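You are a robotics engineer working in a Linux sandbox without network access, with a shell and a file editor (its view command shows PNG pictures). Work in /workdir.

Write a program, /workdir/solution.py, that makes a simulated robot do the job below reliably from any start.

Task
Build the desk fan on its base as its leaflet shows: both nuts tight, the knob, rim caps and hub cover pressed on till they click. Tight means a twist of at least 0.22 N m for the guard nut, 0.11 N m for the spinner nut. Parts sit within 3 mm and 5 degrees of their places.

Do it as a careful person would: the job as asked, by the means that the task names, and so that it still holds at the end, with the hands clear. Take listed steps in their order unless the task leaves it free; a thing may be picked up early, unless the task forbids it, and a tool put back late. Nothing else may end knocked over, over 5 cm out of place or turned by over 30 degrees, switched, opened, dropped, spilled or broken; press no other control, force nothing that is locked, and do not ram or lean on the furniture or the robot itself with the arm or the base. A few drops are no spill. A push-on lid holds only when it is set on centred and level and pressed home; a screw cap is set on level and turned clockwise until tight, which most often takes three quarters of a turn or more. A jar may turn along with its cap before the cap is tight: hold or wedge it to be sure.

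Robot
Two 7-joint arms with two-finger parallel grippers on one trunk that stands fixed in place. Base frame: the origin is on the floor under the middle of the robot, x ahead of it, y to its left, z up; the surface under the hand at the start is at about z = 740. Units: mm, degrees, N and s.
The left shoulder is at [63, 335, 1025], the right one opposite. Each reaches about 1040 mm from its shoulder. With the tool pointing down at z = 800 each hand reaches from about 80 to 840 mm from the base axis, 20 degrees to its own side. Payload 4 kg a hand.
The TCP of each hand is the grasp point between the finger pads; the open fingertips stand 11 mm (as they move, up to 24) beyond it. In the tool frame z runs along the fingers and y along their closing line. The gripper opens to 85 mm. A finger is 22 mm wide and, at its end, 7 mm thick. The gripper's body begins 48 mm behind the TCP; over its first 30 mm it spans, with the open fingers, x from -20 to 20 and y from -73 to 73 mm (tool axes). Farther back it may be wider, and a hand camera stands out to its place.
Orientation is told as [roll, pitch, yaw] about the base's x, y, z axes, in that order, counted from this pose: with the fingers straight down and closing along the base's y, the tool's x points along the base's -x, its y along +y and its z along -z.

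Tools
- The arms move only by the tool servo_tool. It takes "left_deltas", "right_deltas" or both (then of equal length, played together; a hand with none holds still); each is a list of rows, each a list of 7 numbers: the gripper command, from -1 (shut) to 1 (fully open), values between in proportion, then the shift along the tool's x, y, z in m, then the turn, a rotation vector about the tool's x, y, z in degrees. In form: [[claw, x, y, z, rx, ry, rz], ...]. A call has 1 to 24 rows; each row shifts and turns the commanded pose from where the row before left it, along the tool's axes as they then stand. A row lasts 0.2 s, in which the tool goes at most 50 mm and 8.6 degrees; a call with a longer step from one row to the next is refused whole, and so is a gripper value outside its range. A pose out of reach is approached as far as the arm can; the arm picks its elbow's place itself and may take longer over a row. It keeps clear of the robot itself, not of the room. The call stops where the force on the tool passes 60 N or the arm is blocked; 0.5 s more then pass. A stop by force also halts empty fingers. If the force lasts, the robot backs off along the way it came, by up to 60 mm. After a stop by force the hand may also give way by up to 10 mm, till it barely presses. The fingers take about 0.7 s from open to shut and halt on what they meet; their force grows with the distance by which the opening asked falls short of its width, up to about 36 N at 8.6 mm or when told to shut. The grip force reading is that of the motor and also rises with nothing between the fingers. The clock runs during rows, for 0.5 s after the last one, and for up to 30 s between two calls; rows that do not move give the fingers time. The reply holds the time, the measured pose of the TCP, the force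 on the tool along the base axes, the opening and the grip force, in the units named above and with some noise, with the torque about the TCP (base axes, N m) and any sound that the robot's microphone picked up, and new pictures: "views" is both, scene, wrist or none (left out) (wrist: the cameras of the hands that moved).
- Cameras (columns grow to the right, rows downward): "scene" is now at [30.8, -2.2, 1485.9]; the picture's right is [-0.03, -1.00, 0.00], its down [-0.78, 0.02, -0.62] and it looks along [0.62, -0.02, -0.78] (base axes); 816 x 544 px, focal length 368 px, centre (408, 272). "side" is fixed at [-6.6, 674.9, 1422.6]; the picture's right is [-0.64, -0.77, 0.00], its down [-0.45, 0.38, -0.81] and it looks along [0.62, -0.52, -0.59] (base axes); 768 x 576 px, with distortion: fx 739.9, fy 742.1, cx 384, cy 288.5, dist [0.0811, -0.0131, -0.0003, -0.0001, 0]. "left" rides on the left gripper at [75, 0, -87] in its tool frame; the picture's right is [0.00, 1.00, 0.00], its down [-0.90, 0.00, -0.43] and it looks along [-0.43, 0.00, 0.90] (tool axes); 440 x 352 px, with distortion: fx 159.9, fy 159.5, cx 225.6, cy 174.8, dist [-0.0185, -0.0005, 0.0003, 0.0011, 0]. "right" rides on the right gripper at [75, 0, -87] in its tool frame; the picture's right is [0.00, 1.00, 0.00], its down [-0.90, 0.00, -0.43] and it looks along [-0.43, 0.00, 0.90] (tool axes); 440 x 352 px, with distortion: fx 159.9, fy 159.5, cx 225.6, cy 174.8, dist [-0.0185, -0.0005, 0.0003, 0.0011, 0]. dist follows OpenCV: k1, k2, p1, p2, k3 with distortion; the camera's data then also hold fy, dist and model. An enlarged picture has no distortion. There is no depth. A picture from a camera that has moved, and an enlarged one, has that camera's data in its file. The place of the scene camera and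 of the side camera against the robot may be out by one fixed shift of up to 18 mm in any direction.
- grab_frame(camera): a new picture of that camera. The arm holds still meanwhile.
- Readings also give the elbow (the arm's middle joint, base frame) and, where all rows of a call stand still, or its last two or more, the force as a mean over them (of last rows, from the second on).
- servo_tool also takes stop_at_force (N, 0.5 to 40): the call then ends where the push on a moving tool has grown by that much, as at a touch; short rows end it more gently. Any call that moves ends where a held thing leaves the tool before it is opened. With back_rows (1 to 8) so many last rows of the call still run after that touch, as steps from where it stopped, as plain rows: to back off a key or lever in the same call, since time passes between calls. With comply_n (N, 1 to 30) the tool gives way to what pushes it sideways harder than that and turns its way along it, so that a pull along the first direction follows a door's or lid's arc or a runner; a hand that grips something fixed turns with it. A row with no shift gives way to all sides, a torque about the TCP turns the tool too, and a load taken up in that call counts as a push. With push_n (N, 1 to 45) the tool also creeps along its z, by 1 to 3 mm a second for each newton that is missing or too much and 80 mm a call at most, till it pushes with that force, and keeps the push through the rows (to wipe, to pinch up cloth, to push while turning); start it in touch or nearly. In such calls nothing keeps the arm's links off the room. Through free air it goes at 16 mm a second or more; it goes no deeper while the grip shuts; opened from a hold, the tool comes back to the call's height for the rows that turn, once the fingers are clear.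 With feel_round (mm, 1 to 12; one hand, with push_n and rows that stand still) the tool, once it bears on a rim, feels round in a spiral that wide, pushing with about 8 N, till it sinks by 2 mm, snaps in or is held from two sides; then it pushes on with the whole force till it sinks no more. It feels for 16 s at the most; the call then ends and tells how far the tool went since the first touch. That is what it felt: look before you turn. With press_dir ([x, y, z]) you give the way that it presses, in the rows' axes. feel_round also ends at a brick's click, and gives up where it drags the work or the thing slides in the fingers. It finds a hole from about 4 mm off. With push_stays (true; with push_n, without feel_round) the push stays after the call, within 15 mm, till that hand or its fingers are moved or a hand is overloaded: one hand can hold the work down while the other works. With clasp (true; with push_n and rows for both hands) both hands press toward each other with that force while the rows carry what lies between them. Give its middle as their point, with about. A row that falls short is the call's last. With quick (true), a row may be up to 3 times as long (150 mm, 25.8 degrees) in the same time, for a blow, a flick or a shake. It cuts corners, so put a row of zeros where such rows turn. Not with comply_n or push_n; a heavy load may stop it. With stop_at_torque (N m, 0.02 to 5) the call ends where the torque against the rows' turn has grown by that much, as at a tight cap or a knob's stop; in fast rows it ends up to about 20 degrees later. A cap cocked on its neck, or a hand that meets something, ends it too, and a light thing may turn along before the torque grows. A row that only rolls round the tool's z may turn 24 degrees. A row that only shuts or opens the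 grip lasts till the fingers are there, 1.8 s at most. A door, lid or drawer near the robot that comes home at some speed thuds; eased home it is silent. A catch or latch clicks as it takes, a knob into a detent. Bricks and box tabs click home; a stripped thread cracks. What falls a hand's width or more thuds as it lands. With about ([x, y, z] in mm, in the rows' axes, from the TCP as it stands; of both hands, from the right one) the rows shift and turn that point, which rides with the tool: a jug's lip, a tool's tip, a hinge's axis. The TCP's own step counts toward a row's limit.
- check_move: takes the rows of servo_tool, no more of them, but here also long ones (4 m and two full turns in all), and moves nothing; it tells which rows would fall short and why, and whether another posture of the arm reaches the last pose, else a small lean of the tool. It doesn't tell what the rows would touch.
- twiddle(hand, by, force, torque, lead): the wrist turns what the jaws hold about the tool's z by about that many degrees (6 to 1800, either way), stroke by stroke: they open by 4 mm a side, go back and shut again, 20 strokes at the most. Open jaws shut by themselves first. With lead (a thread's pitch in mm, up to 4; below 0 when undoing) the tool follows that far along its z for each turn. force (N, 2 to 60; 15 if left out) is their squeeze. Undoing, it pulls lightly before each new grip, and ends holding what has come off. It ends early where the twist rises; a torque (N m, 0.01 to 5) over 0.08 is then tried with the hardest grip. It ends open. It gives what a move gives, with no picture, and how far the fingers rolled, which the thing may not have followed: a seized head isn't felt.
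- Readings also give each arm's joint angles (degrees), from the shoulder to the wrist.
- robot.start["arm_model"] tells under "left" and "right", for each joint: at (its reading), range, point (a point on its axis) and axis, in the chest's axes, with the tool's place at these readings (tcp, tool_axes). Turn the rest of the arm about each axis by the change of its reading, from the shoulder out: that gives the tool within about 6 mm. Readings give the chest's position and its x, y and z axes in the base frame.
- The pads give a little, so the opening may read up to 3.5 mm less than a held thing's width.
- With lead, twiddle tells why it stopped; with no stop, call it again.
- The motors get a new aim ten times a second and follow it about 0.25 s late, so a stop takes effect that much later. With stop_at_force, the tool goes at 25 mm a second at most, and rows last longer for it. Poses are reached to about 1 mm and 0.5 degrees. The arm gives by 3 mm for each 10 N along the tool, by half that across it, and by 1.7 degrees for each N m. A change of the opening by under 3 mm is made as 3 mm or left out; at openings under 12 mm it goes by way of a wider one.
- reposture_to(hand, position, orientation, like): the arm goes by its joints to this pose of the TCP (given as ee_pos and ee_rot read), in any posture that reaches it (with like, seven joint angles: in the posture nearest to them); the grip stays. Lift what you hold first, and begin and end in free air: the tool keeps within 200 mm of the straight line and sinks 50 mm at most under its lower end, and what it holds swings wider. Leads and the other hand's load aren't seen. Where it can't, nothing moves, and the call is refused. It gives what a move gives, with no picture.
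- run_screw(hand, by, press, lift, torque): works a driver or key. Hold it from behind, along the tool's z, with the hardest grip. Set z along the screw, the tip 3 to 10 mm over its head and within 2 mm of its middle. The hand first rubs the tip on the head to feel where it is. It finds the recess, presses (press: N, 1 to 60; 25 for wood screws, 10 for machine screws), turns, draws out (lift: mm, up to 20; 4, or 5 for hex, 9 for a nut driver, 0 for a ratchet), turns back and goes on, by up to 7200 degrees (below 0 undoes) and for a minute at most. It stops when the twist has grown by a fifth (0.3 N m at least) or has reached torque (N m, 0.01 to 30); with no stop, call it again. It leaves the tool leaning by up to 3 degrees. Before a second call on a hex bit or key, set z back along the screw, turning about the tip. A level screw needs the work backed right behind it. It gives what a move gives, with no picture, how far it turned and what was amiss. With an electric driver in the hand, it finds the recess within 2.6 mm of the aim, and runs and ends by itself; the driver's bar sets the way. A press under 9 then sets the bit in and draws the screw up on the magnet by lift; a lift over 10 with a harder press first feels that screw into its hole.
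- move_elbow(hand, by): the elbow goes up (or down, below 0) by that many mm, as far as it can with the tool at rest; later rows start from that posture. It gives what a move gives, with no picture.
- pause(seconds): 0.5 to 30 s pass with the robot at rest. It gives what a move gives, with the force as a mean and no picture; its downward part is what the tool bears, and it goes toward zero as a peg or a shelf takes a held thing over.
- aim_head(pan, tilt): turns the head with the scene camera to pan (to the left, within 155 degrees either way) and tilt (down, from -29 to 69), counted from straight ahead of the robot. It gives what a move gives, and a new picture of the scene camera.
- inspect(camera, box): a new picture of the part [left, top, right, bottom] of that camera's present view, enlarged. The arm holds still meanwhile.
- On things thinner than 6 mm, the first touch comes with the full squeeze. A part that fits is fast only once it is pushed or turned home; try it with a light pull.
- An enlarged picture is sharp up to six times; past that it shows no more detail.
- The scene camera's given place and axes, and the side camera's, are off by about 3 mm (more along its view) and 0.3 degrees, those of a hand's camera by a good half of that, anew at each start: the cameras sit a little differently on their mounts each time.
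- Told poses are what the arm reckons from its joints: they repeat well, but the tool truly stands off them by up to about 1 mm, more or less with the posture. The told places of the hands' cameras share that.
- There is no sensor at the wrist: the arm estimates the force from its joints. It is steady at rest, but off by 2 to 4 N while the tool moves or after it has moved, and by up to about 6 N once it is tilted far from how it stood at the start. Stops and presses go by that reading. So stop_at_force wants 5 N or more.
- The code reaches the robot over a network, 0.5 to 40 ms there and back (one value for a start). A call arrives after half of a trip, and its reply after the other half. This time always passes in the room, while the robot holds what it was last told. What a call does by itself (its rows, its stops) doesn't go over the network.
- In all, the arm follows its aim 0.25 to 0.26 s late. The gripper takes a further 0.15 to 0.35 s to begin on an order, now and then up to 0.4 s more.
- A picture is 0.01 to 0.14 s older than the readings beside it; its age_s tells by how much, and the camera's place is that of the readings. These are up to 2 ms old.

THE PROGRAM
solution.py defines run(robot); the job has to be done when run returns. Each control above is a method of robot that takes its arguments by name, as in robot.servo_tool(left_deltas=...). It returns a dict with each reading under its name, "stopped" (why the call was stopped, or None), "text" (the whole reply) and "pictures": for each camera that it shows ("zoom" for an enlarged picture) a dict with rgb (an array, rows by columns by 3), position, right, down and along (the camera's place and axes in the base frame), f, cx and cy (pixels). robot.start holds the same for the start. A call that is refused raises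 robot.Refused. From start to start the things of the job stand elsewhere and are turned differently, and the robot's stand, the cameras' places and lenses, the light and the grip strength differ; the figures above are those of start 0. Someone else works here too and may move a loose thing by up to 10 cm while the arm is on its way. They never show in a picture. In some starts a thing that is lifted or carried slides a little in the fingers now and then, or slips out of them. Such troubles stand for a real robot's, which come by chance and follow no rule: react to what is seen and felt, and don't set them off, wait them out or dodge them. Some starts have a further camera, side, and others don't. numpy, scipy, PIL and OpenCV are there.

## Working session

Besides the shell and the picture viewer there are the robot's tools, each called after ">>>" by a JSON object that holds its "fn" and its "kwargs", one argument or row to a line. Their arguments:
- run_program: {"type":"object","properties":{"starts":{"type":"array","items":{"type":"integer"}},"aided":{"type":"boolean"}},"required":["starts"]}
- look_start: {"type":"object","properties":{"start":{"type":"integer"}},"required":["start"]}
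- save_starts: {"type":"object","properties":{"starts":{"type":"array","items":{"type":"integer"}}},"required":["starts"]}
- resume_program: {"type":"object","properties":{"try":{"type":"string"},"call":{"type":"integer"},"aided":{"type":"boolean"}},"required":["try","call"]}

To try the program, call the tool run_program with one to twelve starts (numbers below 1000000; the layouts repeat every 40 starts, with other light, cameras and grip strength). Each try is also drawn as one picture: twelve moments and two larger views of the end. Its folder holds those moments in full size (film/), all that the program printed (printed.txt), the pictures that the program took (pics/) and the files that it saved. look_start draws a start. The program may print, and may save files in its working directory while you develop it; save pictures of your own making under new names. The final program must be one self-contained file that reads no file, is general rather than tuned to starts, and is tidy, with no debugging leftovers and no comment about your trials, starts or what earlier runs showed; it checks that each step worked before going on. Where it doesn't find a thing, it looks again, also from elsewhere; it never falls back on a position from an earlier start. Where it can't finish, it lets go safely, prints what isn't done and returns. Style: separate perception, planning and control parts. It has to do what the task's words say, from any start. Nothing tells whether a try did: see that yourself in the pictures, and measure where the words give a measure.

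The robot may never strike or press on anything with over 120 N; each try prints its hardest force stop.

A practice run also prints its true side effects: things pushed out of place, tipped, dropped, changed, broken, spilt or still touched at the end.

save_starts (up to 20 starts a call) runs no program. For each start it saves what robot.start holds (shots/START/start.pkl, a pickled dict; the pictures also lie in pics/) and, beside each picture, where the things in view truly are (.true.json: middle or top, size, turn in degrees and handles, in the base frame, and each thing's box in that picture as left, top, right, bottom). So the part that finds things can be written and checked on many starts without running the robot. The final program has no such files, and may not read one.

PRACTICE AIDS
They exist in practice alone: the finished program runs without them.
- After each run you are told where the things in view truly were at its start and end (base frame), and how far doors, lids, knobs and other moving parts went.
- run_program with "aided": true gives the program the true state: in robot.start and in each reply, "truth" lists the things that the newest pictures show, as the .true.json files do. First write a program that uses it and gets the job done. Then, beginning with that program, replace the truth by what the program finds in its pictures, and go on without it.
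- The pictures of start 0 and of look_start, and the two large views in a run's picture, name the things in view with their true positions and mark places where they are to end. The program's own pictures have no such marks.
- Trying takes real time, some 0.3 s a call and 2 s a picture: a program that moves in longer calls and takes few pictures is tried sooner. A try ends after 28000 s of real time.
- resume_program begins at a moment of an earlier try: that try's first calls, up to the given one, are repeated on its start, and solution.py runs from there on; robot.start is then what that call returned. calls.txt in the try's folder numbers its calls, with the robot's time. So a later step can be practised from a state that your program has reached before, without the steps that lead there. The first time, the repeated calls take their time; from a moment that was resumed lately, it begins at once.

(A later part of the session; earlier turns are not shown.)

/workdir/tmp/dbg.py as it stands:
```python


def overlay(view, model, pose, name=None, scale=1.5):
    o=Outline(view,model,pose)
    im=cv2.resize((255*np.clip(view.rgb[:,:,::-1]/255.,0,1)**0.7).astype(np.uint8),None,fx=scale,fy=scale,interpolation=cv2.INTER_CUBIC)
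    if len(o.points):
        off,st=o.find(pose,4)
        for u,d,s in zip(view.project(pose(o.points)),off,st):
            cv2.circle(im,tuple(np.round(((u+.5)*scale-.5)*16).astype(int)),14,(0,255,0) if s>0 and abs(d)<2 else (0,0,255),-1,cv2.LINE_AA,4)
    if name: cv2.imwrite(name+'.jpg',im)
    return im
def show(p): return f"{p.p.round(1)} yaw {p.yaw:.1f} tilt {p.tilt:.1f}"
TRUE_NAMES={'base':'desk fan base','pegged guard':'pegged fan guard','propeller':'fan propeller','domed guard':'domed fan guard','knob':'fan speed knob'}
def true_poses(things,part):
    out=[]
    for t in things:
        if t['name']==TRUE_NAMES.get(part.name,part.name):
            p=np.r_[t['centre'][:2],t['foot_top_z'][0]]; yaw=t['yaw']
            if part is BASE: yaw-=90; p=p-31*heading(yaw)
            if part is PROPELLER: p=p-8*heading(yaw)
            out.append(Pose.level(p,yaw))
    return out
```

```bash
cd /workdir
cat > tr.sh <<'EOF'
#!/bin/bash
# tr.sh RUN_DIR [from-pattern] [lines]: compact trace
sed -n "/${2:-.}/,\$p" /workdir/runs/$1/trace.txt | grep -v "stroke\|servo_tool [a-z]* touch\|  free \|  push " | sed 's/ cpu .*//; s/  */ /g; s/\[ /[/g; s/_locate//; s/ tilt 0.[01] / /' | cut -c1-170 | head -${3:-60}
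EOF
chmod +x tr.sh; ./tr.sh 025_start1 "take left knob" 60
```

```text
[96.2 #54] take left knob 
[105.7 #58] o010_knob [492.9 528. 740. ] yaw 0.6 s 0.90 moved [10.9 6. -0. ] err [0.9 -0. -0. ]
[111.1 #60] lowered left touch False at [-0.5 -0.4 0.8] F [-1.1 0.1 -0.5] foot 
[112.5 #61] gripped [492.3 528.1 767.5] [0. 0. -159.4] w 27.5 wrist -14 grasp [0.5 0. 27.5]
[114.6 #62] put_on left knob
[119.7 #65] o011_base [419.9 21.7 739.9] yaw -173.3 s 0.96 moved [-0.2 -0.3 -0. ] err [0.2 -1.1 -0.1] yaw -0.3
[123.2 #67] o012_held_knob [313.8 11.5 801.5] yaw 142.1 s 0.56 moved [-2. 1.7 -0. ] err [-1.2 0.5 -2.5] TRUETILT 1
[123.2 #67] o013_base [420.6 22. 739.9] yaw -173.3 s 0.73 moved [0.7 0.3 -0. ] err [0.9 -0.8 -0.1] yaw -0.3
[129.0 #71] lowered left touch True at [0.1 0.1 9.2] F [-1.3 0.5 1.6] foot [316.1 9.8 35.2]
[133.9 #74] o014_base [420. 21.6 739.9] yaw -173.3 s 0.98 moved [-0.7 -0.4 -0. ] err [0.2 -1.2 -0.1] yaw -0.3
[137.4 #76] o015_held_knob [315.2 8.7 801.8] yaw 143.7 tilt 0.2 s 0.54 moved [0.2 0. 0. ] err [-1.8 0.7 -2.2] TRUETILT 1
[137.4 #76] o016_base [420.7 21.9 739.9] yaw -173.3 s 0.74 moved [0.7 0.3 -0. ] err [0.9 -0.9 -0.1] yaw -0.3
[143.1 #80] lowered left touch True at [0.5 -0.4 9.2] F [0. 1. 0.6] foot [316.4 9.2 35.2]
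[148.0 #83] o017_base [420. 21.4 739.9] yaw -173.3 s 0.96 moved [-0.7 -0.4 -0. ] err [0.2 -1.3 -0.1] yaw -0.3
[151.5 #85] o018_held_knob [315.1 9.6 801.6] yaw 141.6 tilt 0.4 s 0.53 moved [0.1 0.1 -0. ] err [-0.9 0.6 -2.4] TRUETILT 1
[151.5 #85] o019_base [421. 21.8 739.9] yaw -173.3 s 0.75 moved [1. 0.3 -0. ] err [1.2 -1. -0.1] yaw -0.3
[157.3 #89] lowered left touch True at [0.4 -0.3 9.2] F [-1. 0.1 0.1] foot [316.5 9.2 35.2]
[161.3 #90] >>> Trouble: the knob does not go onto its seat.
[161.3 #90] free_hands
[161.3 #90] set_down left
[169.9 #93] lowered left touch True at [0.5 0.5 3.4] F [-0.8 0. 1.2] foot [280.5 -139.4 -2.6]
[181.5 #98] (move repeated) left [330. 480. 1050.] wrist -150
[181.5 #98] survey
[182.6 #101] o020_base [418.4 21.8 739.9] yaw -173.3 s 0.74 moved [-2.6 0.1 0. ] err [-1.4 -0.9 -0.1] yaw -0.3
[182.6 #101] loose [('pegged guard', [618.0, 278.0]), ('domed guard', [664.0, -286.0]), ('propeller', [560.0, -132.0]), ('hub cover', [532.0, -304.0]), ('guard nut', [658
[188.2 #103] (move repeated) left [418.4 21.8 985. ] wrist -6
[188.2 #104] o021_base [420.1 21.4 739.9] yaw -173.4 s 0.98 moved [1.7 -0.5 0. ] err [0.3 -1.4 -0.1] yaw -0.4
[188.2 #104] o022_turned_base [420.1 21.4 739.9] yaw -173.4 s 0.98 moved [-0. 0. 0.] err [0.3 -1.4 -0.1] yaw -0.4
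[194.1 #107] o023_base [420.6 21.5 739.9] yaw -173.4 s 1.00 moved [0.5 0.1 -0. ] err [0.9 -1.3 -0.1] yaw -0.4
[194.1 #107] o024_seated_knob [315.9 9.4 772.3] yaw -173.4 s 0.04 moved [-0. -0. 4.] err [35.9 150.4 32.3]
[199.1 #109] take right knob 
[203.6 #111] (move repeated) right [276. -142. 985.] wrist -2
[206.9 #113] o025_knob [280.8 -140.7 740. ] yaw 1.8 s 0.92 moved [4.8 1.3 0. ] err [0.8 0.3 0. ]
[212.3 #115] lowered right touch False at [-0.2 -0. -0.3] F [0.3 -0.6 -0.4] foot 
[213.6 #116] gripped [280.5 -140.7 766.5] [-0.1 0. -138.4] w 27.9 wrist -21 grasp [0.2 0. 26.5]
[215.8 #117] put_on right knob
[218.9 #120] o026_base [420.7 22.7 739.9] yaw -173.3 s 0.94 moved [0. 1.2 -0. ] err [0.9 -0.1 -0.1] yaw -0.3
[222.6 #122] o027_held_knob [316. 9.9 802. ] yaw -123.9 s 0.96 moved [-0.2 0.2 0. ] err [-0. 0.9 0. ]
[222.6 #122] o028_base [420.5 23.1 739.9] yaw -173.3 s 0.87 moved [-0.1 0.5 -0. ] err [0.8 0.3 -0.1] yaw -0.3
[226.3 #124] lowered right touch True at [-0.1 -0.1 3.3] F [-1.3 -0.3 0.2] foot [315.8 10.7 29.3]
[229.0 #126] press right knob
[232.0 #128] lowered right touch True at [0.5 0.6 6.1] F [-1.1 0.4 0.2] foot 
[237.8 #132] servo_tool right None snap | p [316.5 11.3 808.2] F [-4.6 -4.6 33. ] w 0.0
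[241.6 #136] o029_base [420.7 22.9 739.9] yaw -173.3 s 1.00 moved [0.2 -0.2 -0. ] err [1. 0.2 -0.1] yaw -0.3
[241.6 #136] o030_seated_knob [316.1 10.6 767.7] yaw -173.3 s 0.84 moved [0. -0. -0.6] err [0.1 0.6 -0.3]
[241.6 #136] >>> Fitted the knob.
[247.1 #138] take left pegged guard 
[254.2 #141] o031_pegged_guard [619.2 276.1 744. ] yaw 3.5 s 0.96 moved [1.2 -1.9 0. ] err [0.2 -0.9 0. ] yaw 0.5
[259.1 #143] lowered left touch False at [0.1 0.3 -0. ] F [-0.6 0.6 0. ] foot 
[260.4 #144] gripped [614.4 355.8 789.6] [0. 0. -176.4] w 4.8 wrist 26 grasp [-0.2 79.8 45.6]
[262.2 #145] put_on left pegged guard
[268.3 #149] >>> Trouble: the left arm does not reach [397. -28. 985.].
[268.3 #149] free_hands
[268.3 #149] set_down left
[270.6 #152] >>> Trouble: the left arm does not reach [340. -100. 985.].
[270.6 #152] free_hands
[270.6 #152] set_down left
[272.9 #155] >>> Trouble: the left arm does not reach [340. -100. 985.].
[272.9 #155] free_hands
[272.9 #155] set_down left
```

```bash
cd /workdir && ./tr.sh 025_start0 "Fitted the rim cap" 75
```

```text
[628.6 #263] >>> Fitted the rim cap.
[628.6 #263] take left rim cap 
[637.2 #267] o056_rim_cap [494.8 273. 744. ] yaw -0.0 s 0.98 moved [0.8 1. -0. ] err [-0.2 -0. -0. ]
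[643.2 #269] lowered left touch False at [0. -0.3 0.1] F [0.2 0.2 0.3] foot 
[644.3 #270] gripped [499.8 272. 771.5] [0. 0.1 169.9] w 14.9 wrist -24 grasp [-5.2 -0. 27.5]
[646.2 #271] put_on left rim cap
[650.2 #274] o057_base [509.3 25. 740.2] yaw -171.2 s 0.73 moved [0.5 0.3 -0. ] err [-0.3 0.2 0.2] yaw -0.2
[652.2 #276] o058_held_rim_cap [583. -28.6 914.4] yaw 143.3 s 1.00 moved [1.2 -0.4 0. ] err [1. 0.4 0.4]
[652.2 #276] o059_base [508.9 25.6 740.2] yaw -171.2 s 0.67 moved [-0.4 0.6 -0. ] err [-0.7 0.7 0.2] yaw -0.2
[655.9 #278] lowered left touch False at [-0. -0.4 3.5] F [0.8 1. 5.9] foot [582.1 -28.1 143.5]
[659.0 #280] press left rim cap
[662.2 #282] lowered left touch True at [-0.2 0. 6.6] F [-0.5 0.9 1.8] foot 
[670.6 #288] servo_tool left None snap | p [581.9 -27.4 921.6] F [-0.2 0.7 27.2] w 0.0
[674.8 #292] o060_base [509.1 24. 740.2] yaw -171.2 s 0.54 moved [0.2 -1.6 0. ] err [-0.5 -0.8 0.2] yaw -0.2
[674.8 #292] o061_seated_rim_cap [582.6 -28.9 883.8] yaw -36.2 s 0.44 moved [0.3 0.4 1.6] err [0.6 -0.9 1.8]
[674.8 #292] >>> Trouble: the rim cap is not on its seat.
[674.8 #292] free_hands
[680.9 #295] (move repeated) left [330. 480. 1050.] wrist -150
[680.9 #295] survey
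[681.9 #298] o062_base [507.5 23.8 740.2] yaw -172.2 s 0.74 moved [-1.7 -0.2 0. ] err [-2.1 -1. 0.2] yaw -1.2
[681.9 #298] loose [('hub cover', [710.0, -128.0]), ('rim cap', [486.0, 322.0]), ('rim cap', [480.0, 372.0]), ('rim cap', [714.0, -34.0])]
[686.8 #300] o063_base [509.2 25.2 740.2] yaw -171.0 s 0.75 moved [1.7 1.3 0. ] err [-0.5 0.3 0.2] yaw -0.0
[686.8 #300] o064_turned_base [510.5 25.7 740.2] yaw -81.0 s 0.75 moved [1.4 0.5 0. ] err [0.9 0.8 0.2] yaw 90.0
[696.8 #303] o065_base [510.7 25.8 740.2] yaw -81.0 s 0.54 moved [0.1 0.1 -0. ] err [1. 0.9 0.2] yaw 90.0
[696.8 #303] o066_seated_rim_cap [563.7 99. 877.7] yaw 54.0 s 0.06 moved [0. 0. -4.5] err [-18.3 127. -4.3]
[696.8 #303] take right rim cap 
[706.3 #307] o067_rim_cap [723.7 -18.2 740. ] yaw 0.0 s 0.00 moved [9.7 15.8 0. ] err [141.7 9.8 -142. ]
[706.3 #307] >>> Trouble: the rim cap is not where it was.
[706.3 #307] free_hands
[716.4 #310] survey
[717.4 #313] o068_base [508.8 24.3 740.2] yaw -81.4 s 0.69 moved [-1.9 -1.5 0. ] err [-0.9 -0.6 0.2] yaw 89.6
[717.4 #313] loose [('hub cover', [710.0, -128.0]), ('rim cap', [486.0, 322.0]), ('rim cap', [480.0, 372.0]), ('rim cap', [178.0, -488.0])]
[722.4 #315] o069_base [510.7 24.7 740.3] yaw -81.1 s 0.62 moved [2. 0.4 0. ] err [1.1 -0.1 0.3] yaw 89.9
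[722.4 #315] o070_turned_base [509.5 24.1 740.3] yaw -171.3 s 0.68 moved [-1.3 -0.7 0. ] err [-0.2 -0.8 0.3] yaw -0.3
[732.5 #318] o071_base [509.1 24. 740.3] yaw -171.3 s 0.48 moved [-0.3 -0.1 -0. ] err [-0.5 -0.9 0.3] yaw -0.3
[732.5 #319] o072_base [509.3 24.7 740.3] yaw -171.1 s 0.71 moved [-0.1 0.7 -0. ] err [-0.3 -0.1 0.3] yaw -0.1
[732.5 #319] o073_seated_rim_cap [582.6 -28.3 883.4] yaw -36.0 s 1.00 moved [0. 0.1 1.2] err [0.6 -0.3 1.4]
[732.5 #319] press left rim cap
[737.0 #321] lowered left touch True at [0.4 0.4 5.3] F [1.2 -1. 2.1] foot 
[751.5 #331] >>> Trouble: the rim cap does not click.
[751.5 #331] free_hands
[756.5 #333] survey
[757.5 #336] o074_base [507.5 23.7 740.3] yaw -172.2 s 0.74 moved [-1.8 -1. 0. ] err [-2.1 -1.2 0.3] yaw -1.2
[757.5 #336] loose [('hub cover', [710.0, -128.0]), ('rim cap', [486.0, 322.0]), ('rim cap', [480.0, 372.0]), ('rim cap', [716.0, -34.0])]
[762.5 #338] o075_base [509.1 25.1 740.3] yaw -171.0 s 0.78 moved [1.6 1.4 0. ] err [-0.5 0.2 0.3] yaw 0.0
[762.5 #338] o076_turned_base [509.1 25. 740.3] yaw -171.0 s 0.77 moved [-0. -0. 0.] err [-0.5 0.2 0.3] yaw 0.0
[772.5 #341] o077_base [509.3 25.2 740.3] yaw -171.0 s 0.60 moved [0.2 0.2 0. ] err [-0.3 0.3 0.3] yaw 0.0
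[772.5 #341] o078_seated_rim_cap [582.6 -27.7 882.1] yaw -35.9 s 0.26 moved [-0. 0. -0.1] err [0.6 1.3 0.1]
[772.5 #341] take right rim cap 
[781.6 #345] o079_rim_cap [734.4 -23.7 740. ] yaw 0.0 s 0.00 moved [18.4 10.3 0. ] err [152.4 5.3 -142. ]
[781.6 #345] >>> Trouble: the rim cap is not where it was.
[781.6 #345] free_hands
[792.8 #349] (move repeated) right [330. -480. 1050.] wrist 150
[792.8 #349] survey
[793.9 #352] o080_base [507.5 23.7 740.3] yaw -172.2 s 0.74 moved [-1.8 -1.5 0. ] err [-2.1 -1.2 0.3] yaw -1.2
[793.9 #352] loose [('hub cover', [710.0, -128.0]), ('rim cap', [486.0, 322.0]), ('rim cap', [480.0, 372.0]), ('rim cap', [716.0, -34.0])]
[798.9 #354] o081_base [509.2 24.9 740.3] yaw -171.0 s 0.76 moved [1.7 1.2 0. ] err [-0.4 0. 0.3] yaw -0.0
[798.9 #354] o082_turned_base [510.5 25.5 740.4] yaw -81.1 s 0.77 moved [1.3 0.6 0. ] err [0.9 0.6 0.4] yaw 89.9
[809.1 #357] o083_base [512.8 23.2 740.4] yaw -81.1 s 0.52 moved [2.3 -2.2 0. ] err [3.2 -1.6 0.4] yaw 89.9
[809.1 #357] o084_seated_rim_cap [565.8 96.4 884. ] yaw 54.0 s 0.01 moved [0. -0. 1.8] err [-16.2 125.4 2. ]
[809.1 #357] take right rim cap 
[817.9 #361] o085_rim_cap [731.9 -25.9 740. ] yaw 0.0 s 0.00 moved [15.9 8.1 0. ] err [149.9 3.1 -142. ]
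[817.9 #361] >>> Trouble: the rim cap is not where it was.
[817.9 #361] free_hands
[824.9 #363] survey
[826.0 #366] o086_base [508.7 24.2 740.4] yaw -81.4 s 0.69 moved [-4. 1. 0.] err [-0.9 -0.6 0.4] yaw 89.6
[826.0 #366] loose [('hub cover', [710.0, -128.0]), ('rim cap', [486.0, 322.0]), ('rim cap', [480.0, 372.0])]
[830.8 #368] o087_base [510.8 25. 740.4] yaw -81.1 s 0.61 moved [2.1 0.7 0. ] err [1.2 0.1 0.4] yaw 89.9
[830.8 #368] o088_turned_base [509.5 24.3 740.4] yaw -171.1 s 0.68 moved [-1.3 -0.6 0. ] err [-0.1 -0.5 0.4] yaw -0.1
[840.6 #371] o089_base [509.2 23.8 740.4] yaw -171.1 s 0.55 moved [-0.3 -0.6 -0. ] err [-0.4 -1.1 0.4] yaw -0.1
[840.6 #371] o090_seated_rim_cap [582.7 -28.9 884. ] yaw -36.1 s 0.91 moved [0.3 0.5 1.8] err [0.7 0.1 2. ]
[840.6 #371] press left rim cap
[844.6 #373] lowered left touch True at [0.4 0. 5.7] F [1. 1.5 2.5] foot 
[859.1 #383] >>> Trouble: the rim cap does not click.
[859.1 #383] free_hands
```

```bash
cd /workdir && ls && wc -l src/*.py && cat mk.sh tr.sh
```

```text
__pycache__
bak
mk.sh
pics
runs
shots
solution.py
src
start0
tmp
tr.sh
   90 src/a_head.py
  124 src/b_solids.py
  107 src/c_parts.py
  204 src/d_fit.py
  192 src/e_survey.py
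   70 src/f_measure.py
  276 src/g_plan.py
  258 src/h_control.py
  415 src/z_job.py
 1736 total
#!/bin/bash
# mk.sh [extra files]: concatenates the sources into solution.py; with extra files also the debug helpers
cd /workdir; if [ -n "$1" ]; then cat src/[a-z]_*.py tmp/dbg.py "$@" > solution.py; else cat src/[a-z]_*.py > solution.py; fi
python3 -m py_compile solution.py
#!/bin/bash
# tr.sh RUN_DIR [from-pattern] [lines]: compact trace
sed -n "/${2:-.}/,\$p" /workdir/runs/$1/trace.txt | grep -v "stroke\|servo_tool [a-z]* touch\|  free \|  push " | sed 's/ cpu .*//; s/  */ /g; s/\[ /[/g; s/_locate//; s/ tilt 0.[01] / /' | cut -c1-170 | head -${3:-60}
```

```bash
cd /workdir && cat src/h_control.py
```

```text
# ============================================================================
# Control: the robot's tools behind a small interface
# ============================================================================

ROW_SHIFT, ROW_TURN, ROW_ROLL, MAX_ROWS = 45.0, 8.0, 22.0, 24
GENTLY = 12.0                                    # mm a row, near things
STROKE_ROWS = 11
STROKE_FEED = STROKE_ROWS * ROW_ROLL / 360       # the threads have a pitch of 1 mm
TOUCH = 7.0


class Trouble(Exception):
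    """A step did not go as it should."""


def row_motion(row):
    """The motion that a row asks for. The robot takes rows to 0.1 mm and 0.01 degrees."""
    return Pose(1000 * np.array(row[1:4]), turn(row[4:]))


class Link:
    """The robot with its newest readings, and the count of the clicks that it has heard."""

    def __init__(self, robot):
        self.robot, self.reading, self.clicks = robot, dict(robot.start), 0

    def call(self, tool, **arguments):
        try:
            reply = getattr(self.robot, tool)(**arguments)
        except self.robot.Refused as refusal:
            raise Trouble(f"{tool} was refused: {refusal}") from None
        self.reading.update(reply)
        self.clicks += any(word in str(reply.get("heard")) for word in ("snap", "click"))
        return reply


class Camera:
    """One camera: takes enlarged pictures of places in the room."""

    def __init__(self, link, name):
        self.link, self.name = link, name
        self.whole = link.robot.start["pictures"][name]
        self.mount, self.gains = Pose(), np.ones(3)

    def pose(self):
        return camera_pose(self.whole)

    def screens(self):
        return []

    def view(self, picture):
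        return View(picture, self.mount, self.gains, self.screens())

    def look(self, points=None):
        """A view that just holds these points, or all that the camera sees."""
        size = np.array(self.whole["rgb"].shape[1::-1])
        low, high = np.zeros(2), size.astype(float)
        if points is not None:
            local = (self.pose() @ self.mount).inverse()(points)
            pixels = (local[:, :2] / np.maximum(local[:, 2:], 10) * self.whole["f"]
                      + [self.whole["cx"], self.whole["cy"]])
            pixels = np.clip(pixels, 0, size)
            span = size * np.clip((np.ptp(pixels, axis=0) / size).max(), 1 / 6, 1)
            low = np.clip((pixels.min(0) + pixels.max(0) - span) / 2, 0, size - span)
            high = low + span
        box = [int(round(v)) for v in (*low, *high)]
        return self.view(self.link.call("inspect", camera=self.name, box=box)["pictures"]["zoom"])


class HeadCamera(Camera):

    def aim(self, pan, tilt):
        self.whole = self.link.call("aim_head", pan=pan, tilt=tilt)["pictures"]["scene"]


class HandCamera(Camera):

    def __init__(self, link, arm):
        super().__init__(link, arm.side)
        self.arm = arm
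        self.in_tool = arm.pose.inverse() @ camera_pose(self.whole)

    def pose(self):
        return self.arm.pose @ self.in_tool

    def screens(self):
        return [(hand_solids(self.arm.opening), self.arm.pose)]


class Arm:
    """One arm: straight moves of its tool, its gripper, and its camera."""

    def __init__(self, link, side):
        self.link, self.side = link, side
        model = link.robot.start["arm_model"][side]
        self.reach = Reach(model, np.array(link.reading["chest position"]))
        self.wrist_sense = -np.sign(np.dot(model["axis"][6], model["tool_axes"][2]))
        self.claw, self.aim = 1.0, self.pose
        self.held, self.grasp = None, None
        self.camera = HandCamera(link, self)

    def read(self, name):
        return np.array(self.link.reading[f"{self.side}_{name}"], float)

    @property
    def pose(self):
        attitude = Rotation.from_euler("xyz", self.read("ee_rot"), degrees=True).as_matrix()
        return Pose(self.read("ee_pos"), attitude @ FINGERS_DOWN)

    @property
    def opening(self):
        return float(self.read("gripper_width"))

    @property
    def push(self):
        return float(self.read("wrist_force")[2])

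    @property
    def wrist(self):
        """The last joint's angle, counted the way the tool's yaw is."""
        return float(self.wrist_sense * self.read("joint angles")[6])

    def holds(self, part):
        return abs(self.opening - part.width) < 2.0

    def _yaw_change(self, target):
        """The way round to the target's yaw that keeps the last joint within its range."""
        change = wrap(yaw_and_tilt(target)[0] - yaw_and_tilt(self.aim)[0])
        swing = wrap(bearing(self.reach.outward(target.p)) - bearing(self.reach.outward(self.aim.p)))
        if abs(change) < 10 and abs(swing) < 10:
            return change
        return min((change - 360, change, change + 360), key=lambda c: abs(self.wrist + c - swing))

    def rows_to(self, target, step=ROW_SHIFT):
        start = self.aim
        (yaw, tilt), (_, end_tilt) = yaw_and_tilt(start), yaw_and_tilt(target)
        change = self._yaw_change(target)
        count = int(np.ceil(max(np.linalg.norm(target.p - start.p) / step, 1e-3,
                                (abs(change) + np.linalg.norm(end_tilt - tilt)) / ROW_TURN)))
        rows, before = [], start
        for share in np.arange(1, count + 1) / count:
            pose = Pose(start.p + share * (target.p - start.p),
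                        turn(tilt + share * (end_tilt - tilt)) @ turn(UP * (yaw + share * change))
                        @ FINGERS_DOWN)
            change_in_tool = before.inverse() @ pose
            rows.append([self.claw, *np.round(change_in_tool.p / 1000, 4),
                         *np.round(rotvec_of(change_in_tool.R), 2)])
            before = before @ row_motion(rows[-1])
        return rows

    def play(self, rows, **options):
        """Runs rows; gives the reason for a stop, or None."""
        for first in range(0, len(rows), MAX_ROWS):
            batch = [[float(v) for v in row] for row in rows[first:first + MAX_ROWS]]
            reply = self.link.call("servo_tool", **{f"{self.side}_deltas": batch}, **options)
            if reply["stopped"]:
                self.aim = self.pose
                return reply["stopped"]
            for row in batch:
                self.aim = self.aim @ row_motion(row)
        return None

    def still(self, count=1):
        return [[self.claw, 0, 0, 0, 0, 0, 0]] * count

    def move(self, target, step=ROW_SHIFT):
        """A move through free air that has to arrive, with whatever the hand holds.

        Each arrival also draws the aim toward the reading, so that the two do not drift apart.
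        """
        for _ in range(3):
            stopped = self.play(self.rows_to(target, step) + self.still())
            if stopped:
                raise Trouble(f"the {self.side} arm was stopped: {stopped}")
            if self.held and not self.holds(self.held):
                raise Trouble(f"the {self.held.name} is no longer held as it was")
            miss = np.r_[self.pose.p - target.p, rotvec_of(self.pose.R @ target.R.T)]
            arrived = np.linalg.norm(miss[:3]) < 1.6 and np.linalg.norm(miss[3:]) < 1.0
            self.aim = self.aim.nudged(miss * (0.4 if arrived else 0.9))
            if arrived:
                return
        raise Trouble(f"the {self.side} arm does not reach {target.p.round()}")

    def rise(self, z=TRAVEL_Z, step=ROW_SHIFT):
        if self.aim.p[2] < z - 1:
            self.move(self.reach.drawn_in(Pose([*self.aim.p[:2], z], self.aim.R)), step)

    def is_over(self, target):
        return (np.linalg.norm((target.p - self.aim.p)[:2]) < 20
                and abs(self._yaw_change(target)) < 15)

    def travel(self, target):
        """Up, across over everything on the table, and down to the target."""
        if not self.is_over(target):
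            self.rise()
            if target.p[2] < TRAVEL_Z - 1:
                self.move(self.reach.drawn_in(Pose([*target.p[:2], TRAVEL_Z], target.R)))
        self.move(target, GENTLY if target.p[2] < TRAVEL_Z - 1 else ROW_SHIFT)

    def park(self):
        side = np.sign(self.reach.shoulder[1])
        rest = tool_pose([330, side * 480, 1050], side * 60)
        if np.linalg.norm(self.aim.p - rest.p) > 5:
            self.travel(rest)

    def feel(self, target, force=TOUCH, step=4.0):
        """Moves toward the target till something is touched; tells whether it was."""
        return self.play(self.rows_to(target, step), stop_at_force=force) is not None

    def lower(self, target, forces, low_enough, step=4.0):
        """Feels down to the target. Stopped above a height, it goes on with the next force."""
        for force in forces:
            touched = self.feel(target, force, step)
            if not touched or self.pose.p[2] < low_enough:
                break
        return touched

    def bear_down(self, force):
        """Pushes straight down, and keeps that up while the other hand works."""
        self.play(self.still(8), push_n=force, push_stays=True,
                  press_dir=[float(v) for v in -UP @ self.aim.R])
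        self.aim = self.pose

    def set_opening(self, opening):
        """The opening that the fingers take with the next rows."""
        self.claw = float(np.clip(opening / 42.5 - 1, -1, 1))

    def grip(self, opening):
        self.set_opening(opening)
        self.play(self.still())

    def let_go(self, part):
        self.held = None
        self.grip(part.width + FINGER_ROOM)

    def stroke_yaw(self):
        """The yaw from which a stroke stays in the middle of the last joint's range."""
        return yaw_and_tilt(self.aim)[0] + STROKE_ROWS * ROW_ROLL / 2 - self.wrist

    def stroke(self, width, feed):
        """One light grip that turns a nut clockwise and follows it down, then back with open jaws."""
        sinks = np.diff(np.round(np.linspace(0, feed, STROKE_ROWS + 1) / 1000, 4))
        self.set_opening(width - 3)
        rows = self.still() + [[self.claw, 0, 0, sink, 0, 0, ROW_ROLL] for sink in sinks]
        self.set_opening(width + FINGER_ROOM)
        rows += self.still() + [[self.claw, 0, 0, 0, 0, 0, -ROW_ROLL]] * STROKE_ROWS
        stopped = self.play(rows)
        if stopped:
            raise Trouble(f"the {self.side} arm was stopped: {stopped}")

    def twiddle(self, by, torque):
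        """Turns a nut on with the wrist's own strokes; tells whether it came to a stop."""
        reply = self.link.call("twiddle", hand=self.side, by=by, torque=torque, lead=1.0)
        self.aim = self.pose
        self.set_opening(self.opening)
        return bool(reply["stopped"])
```

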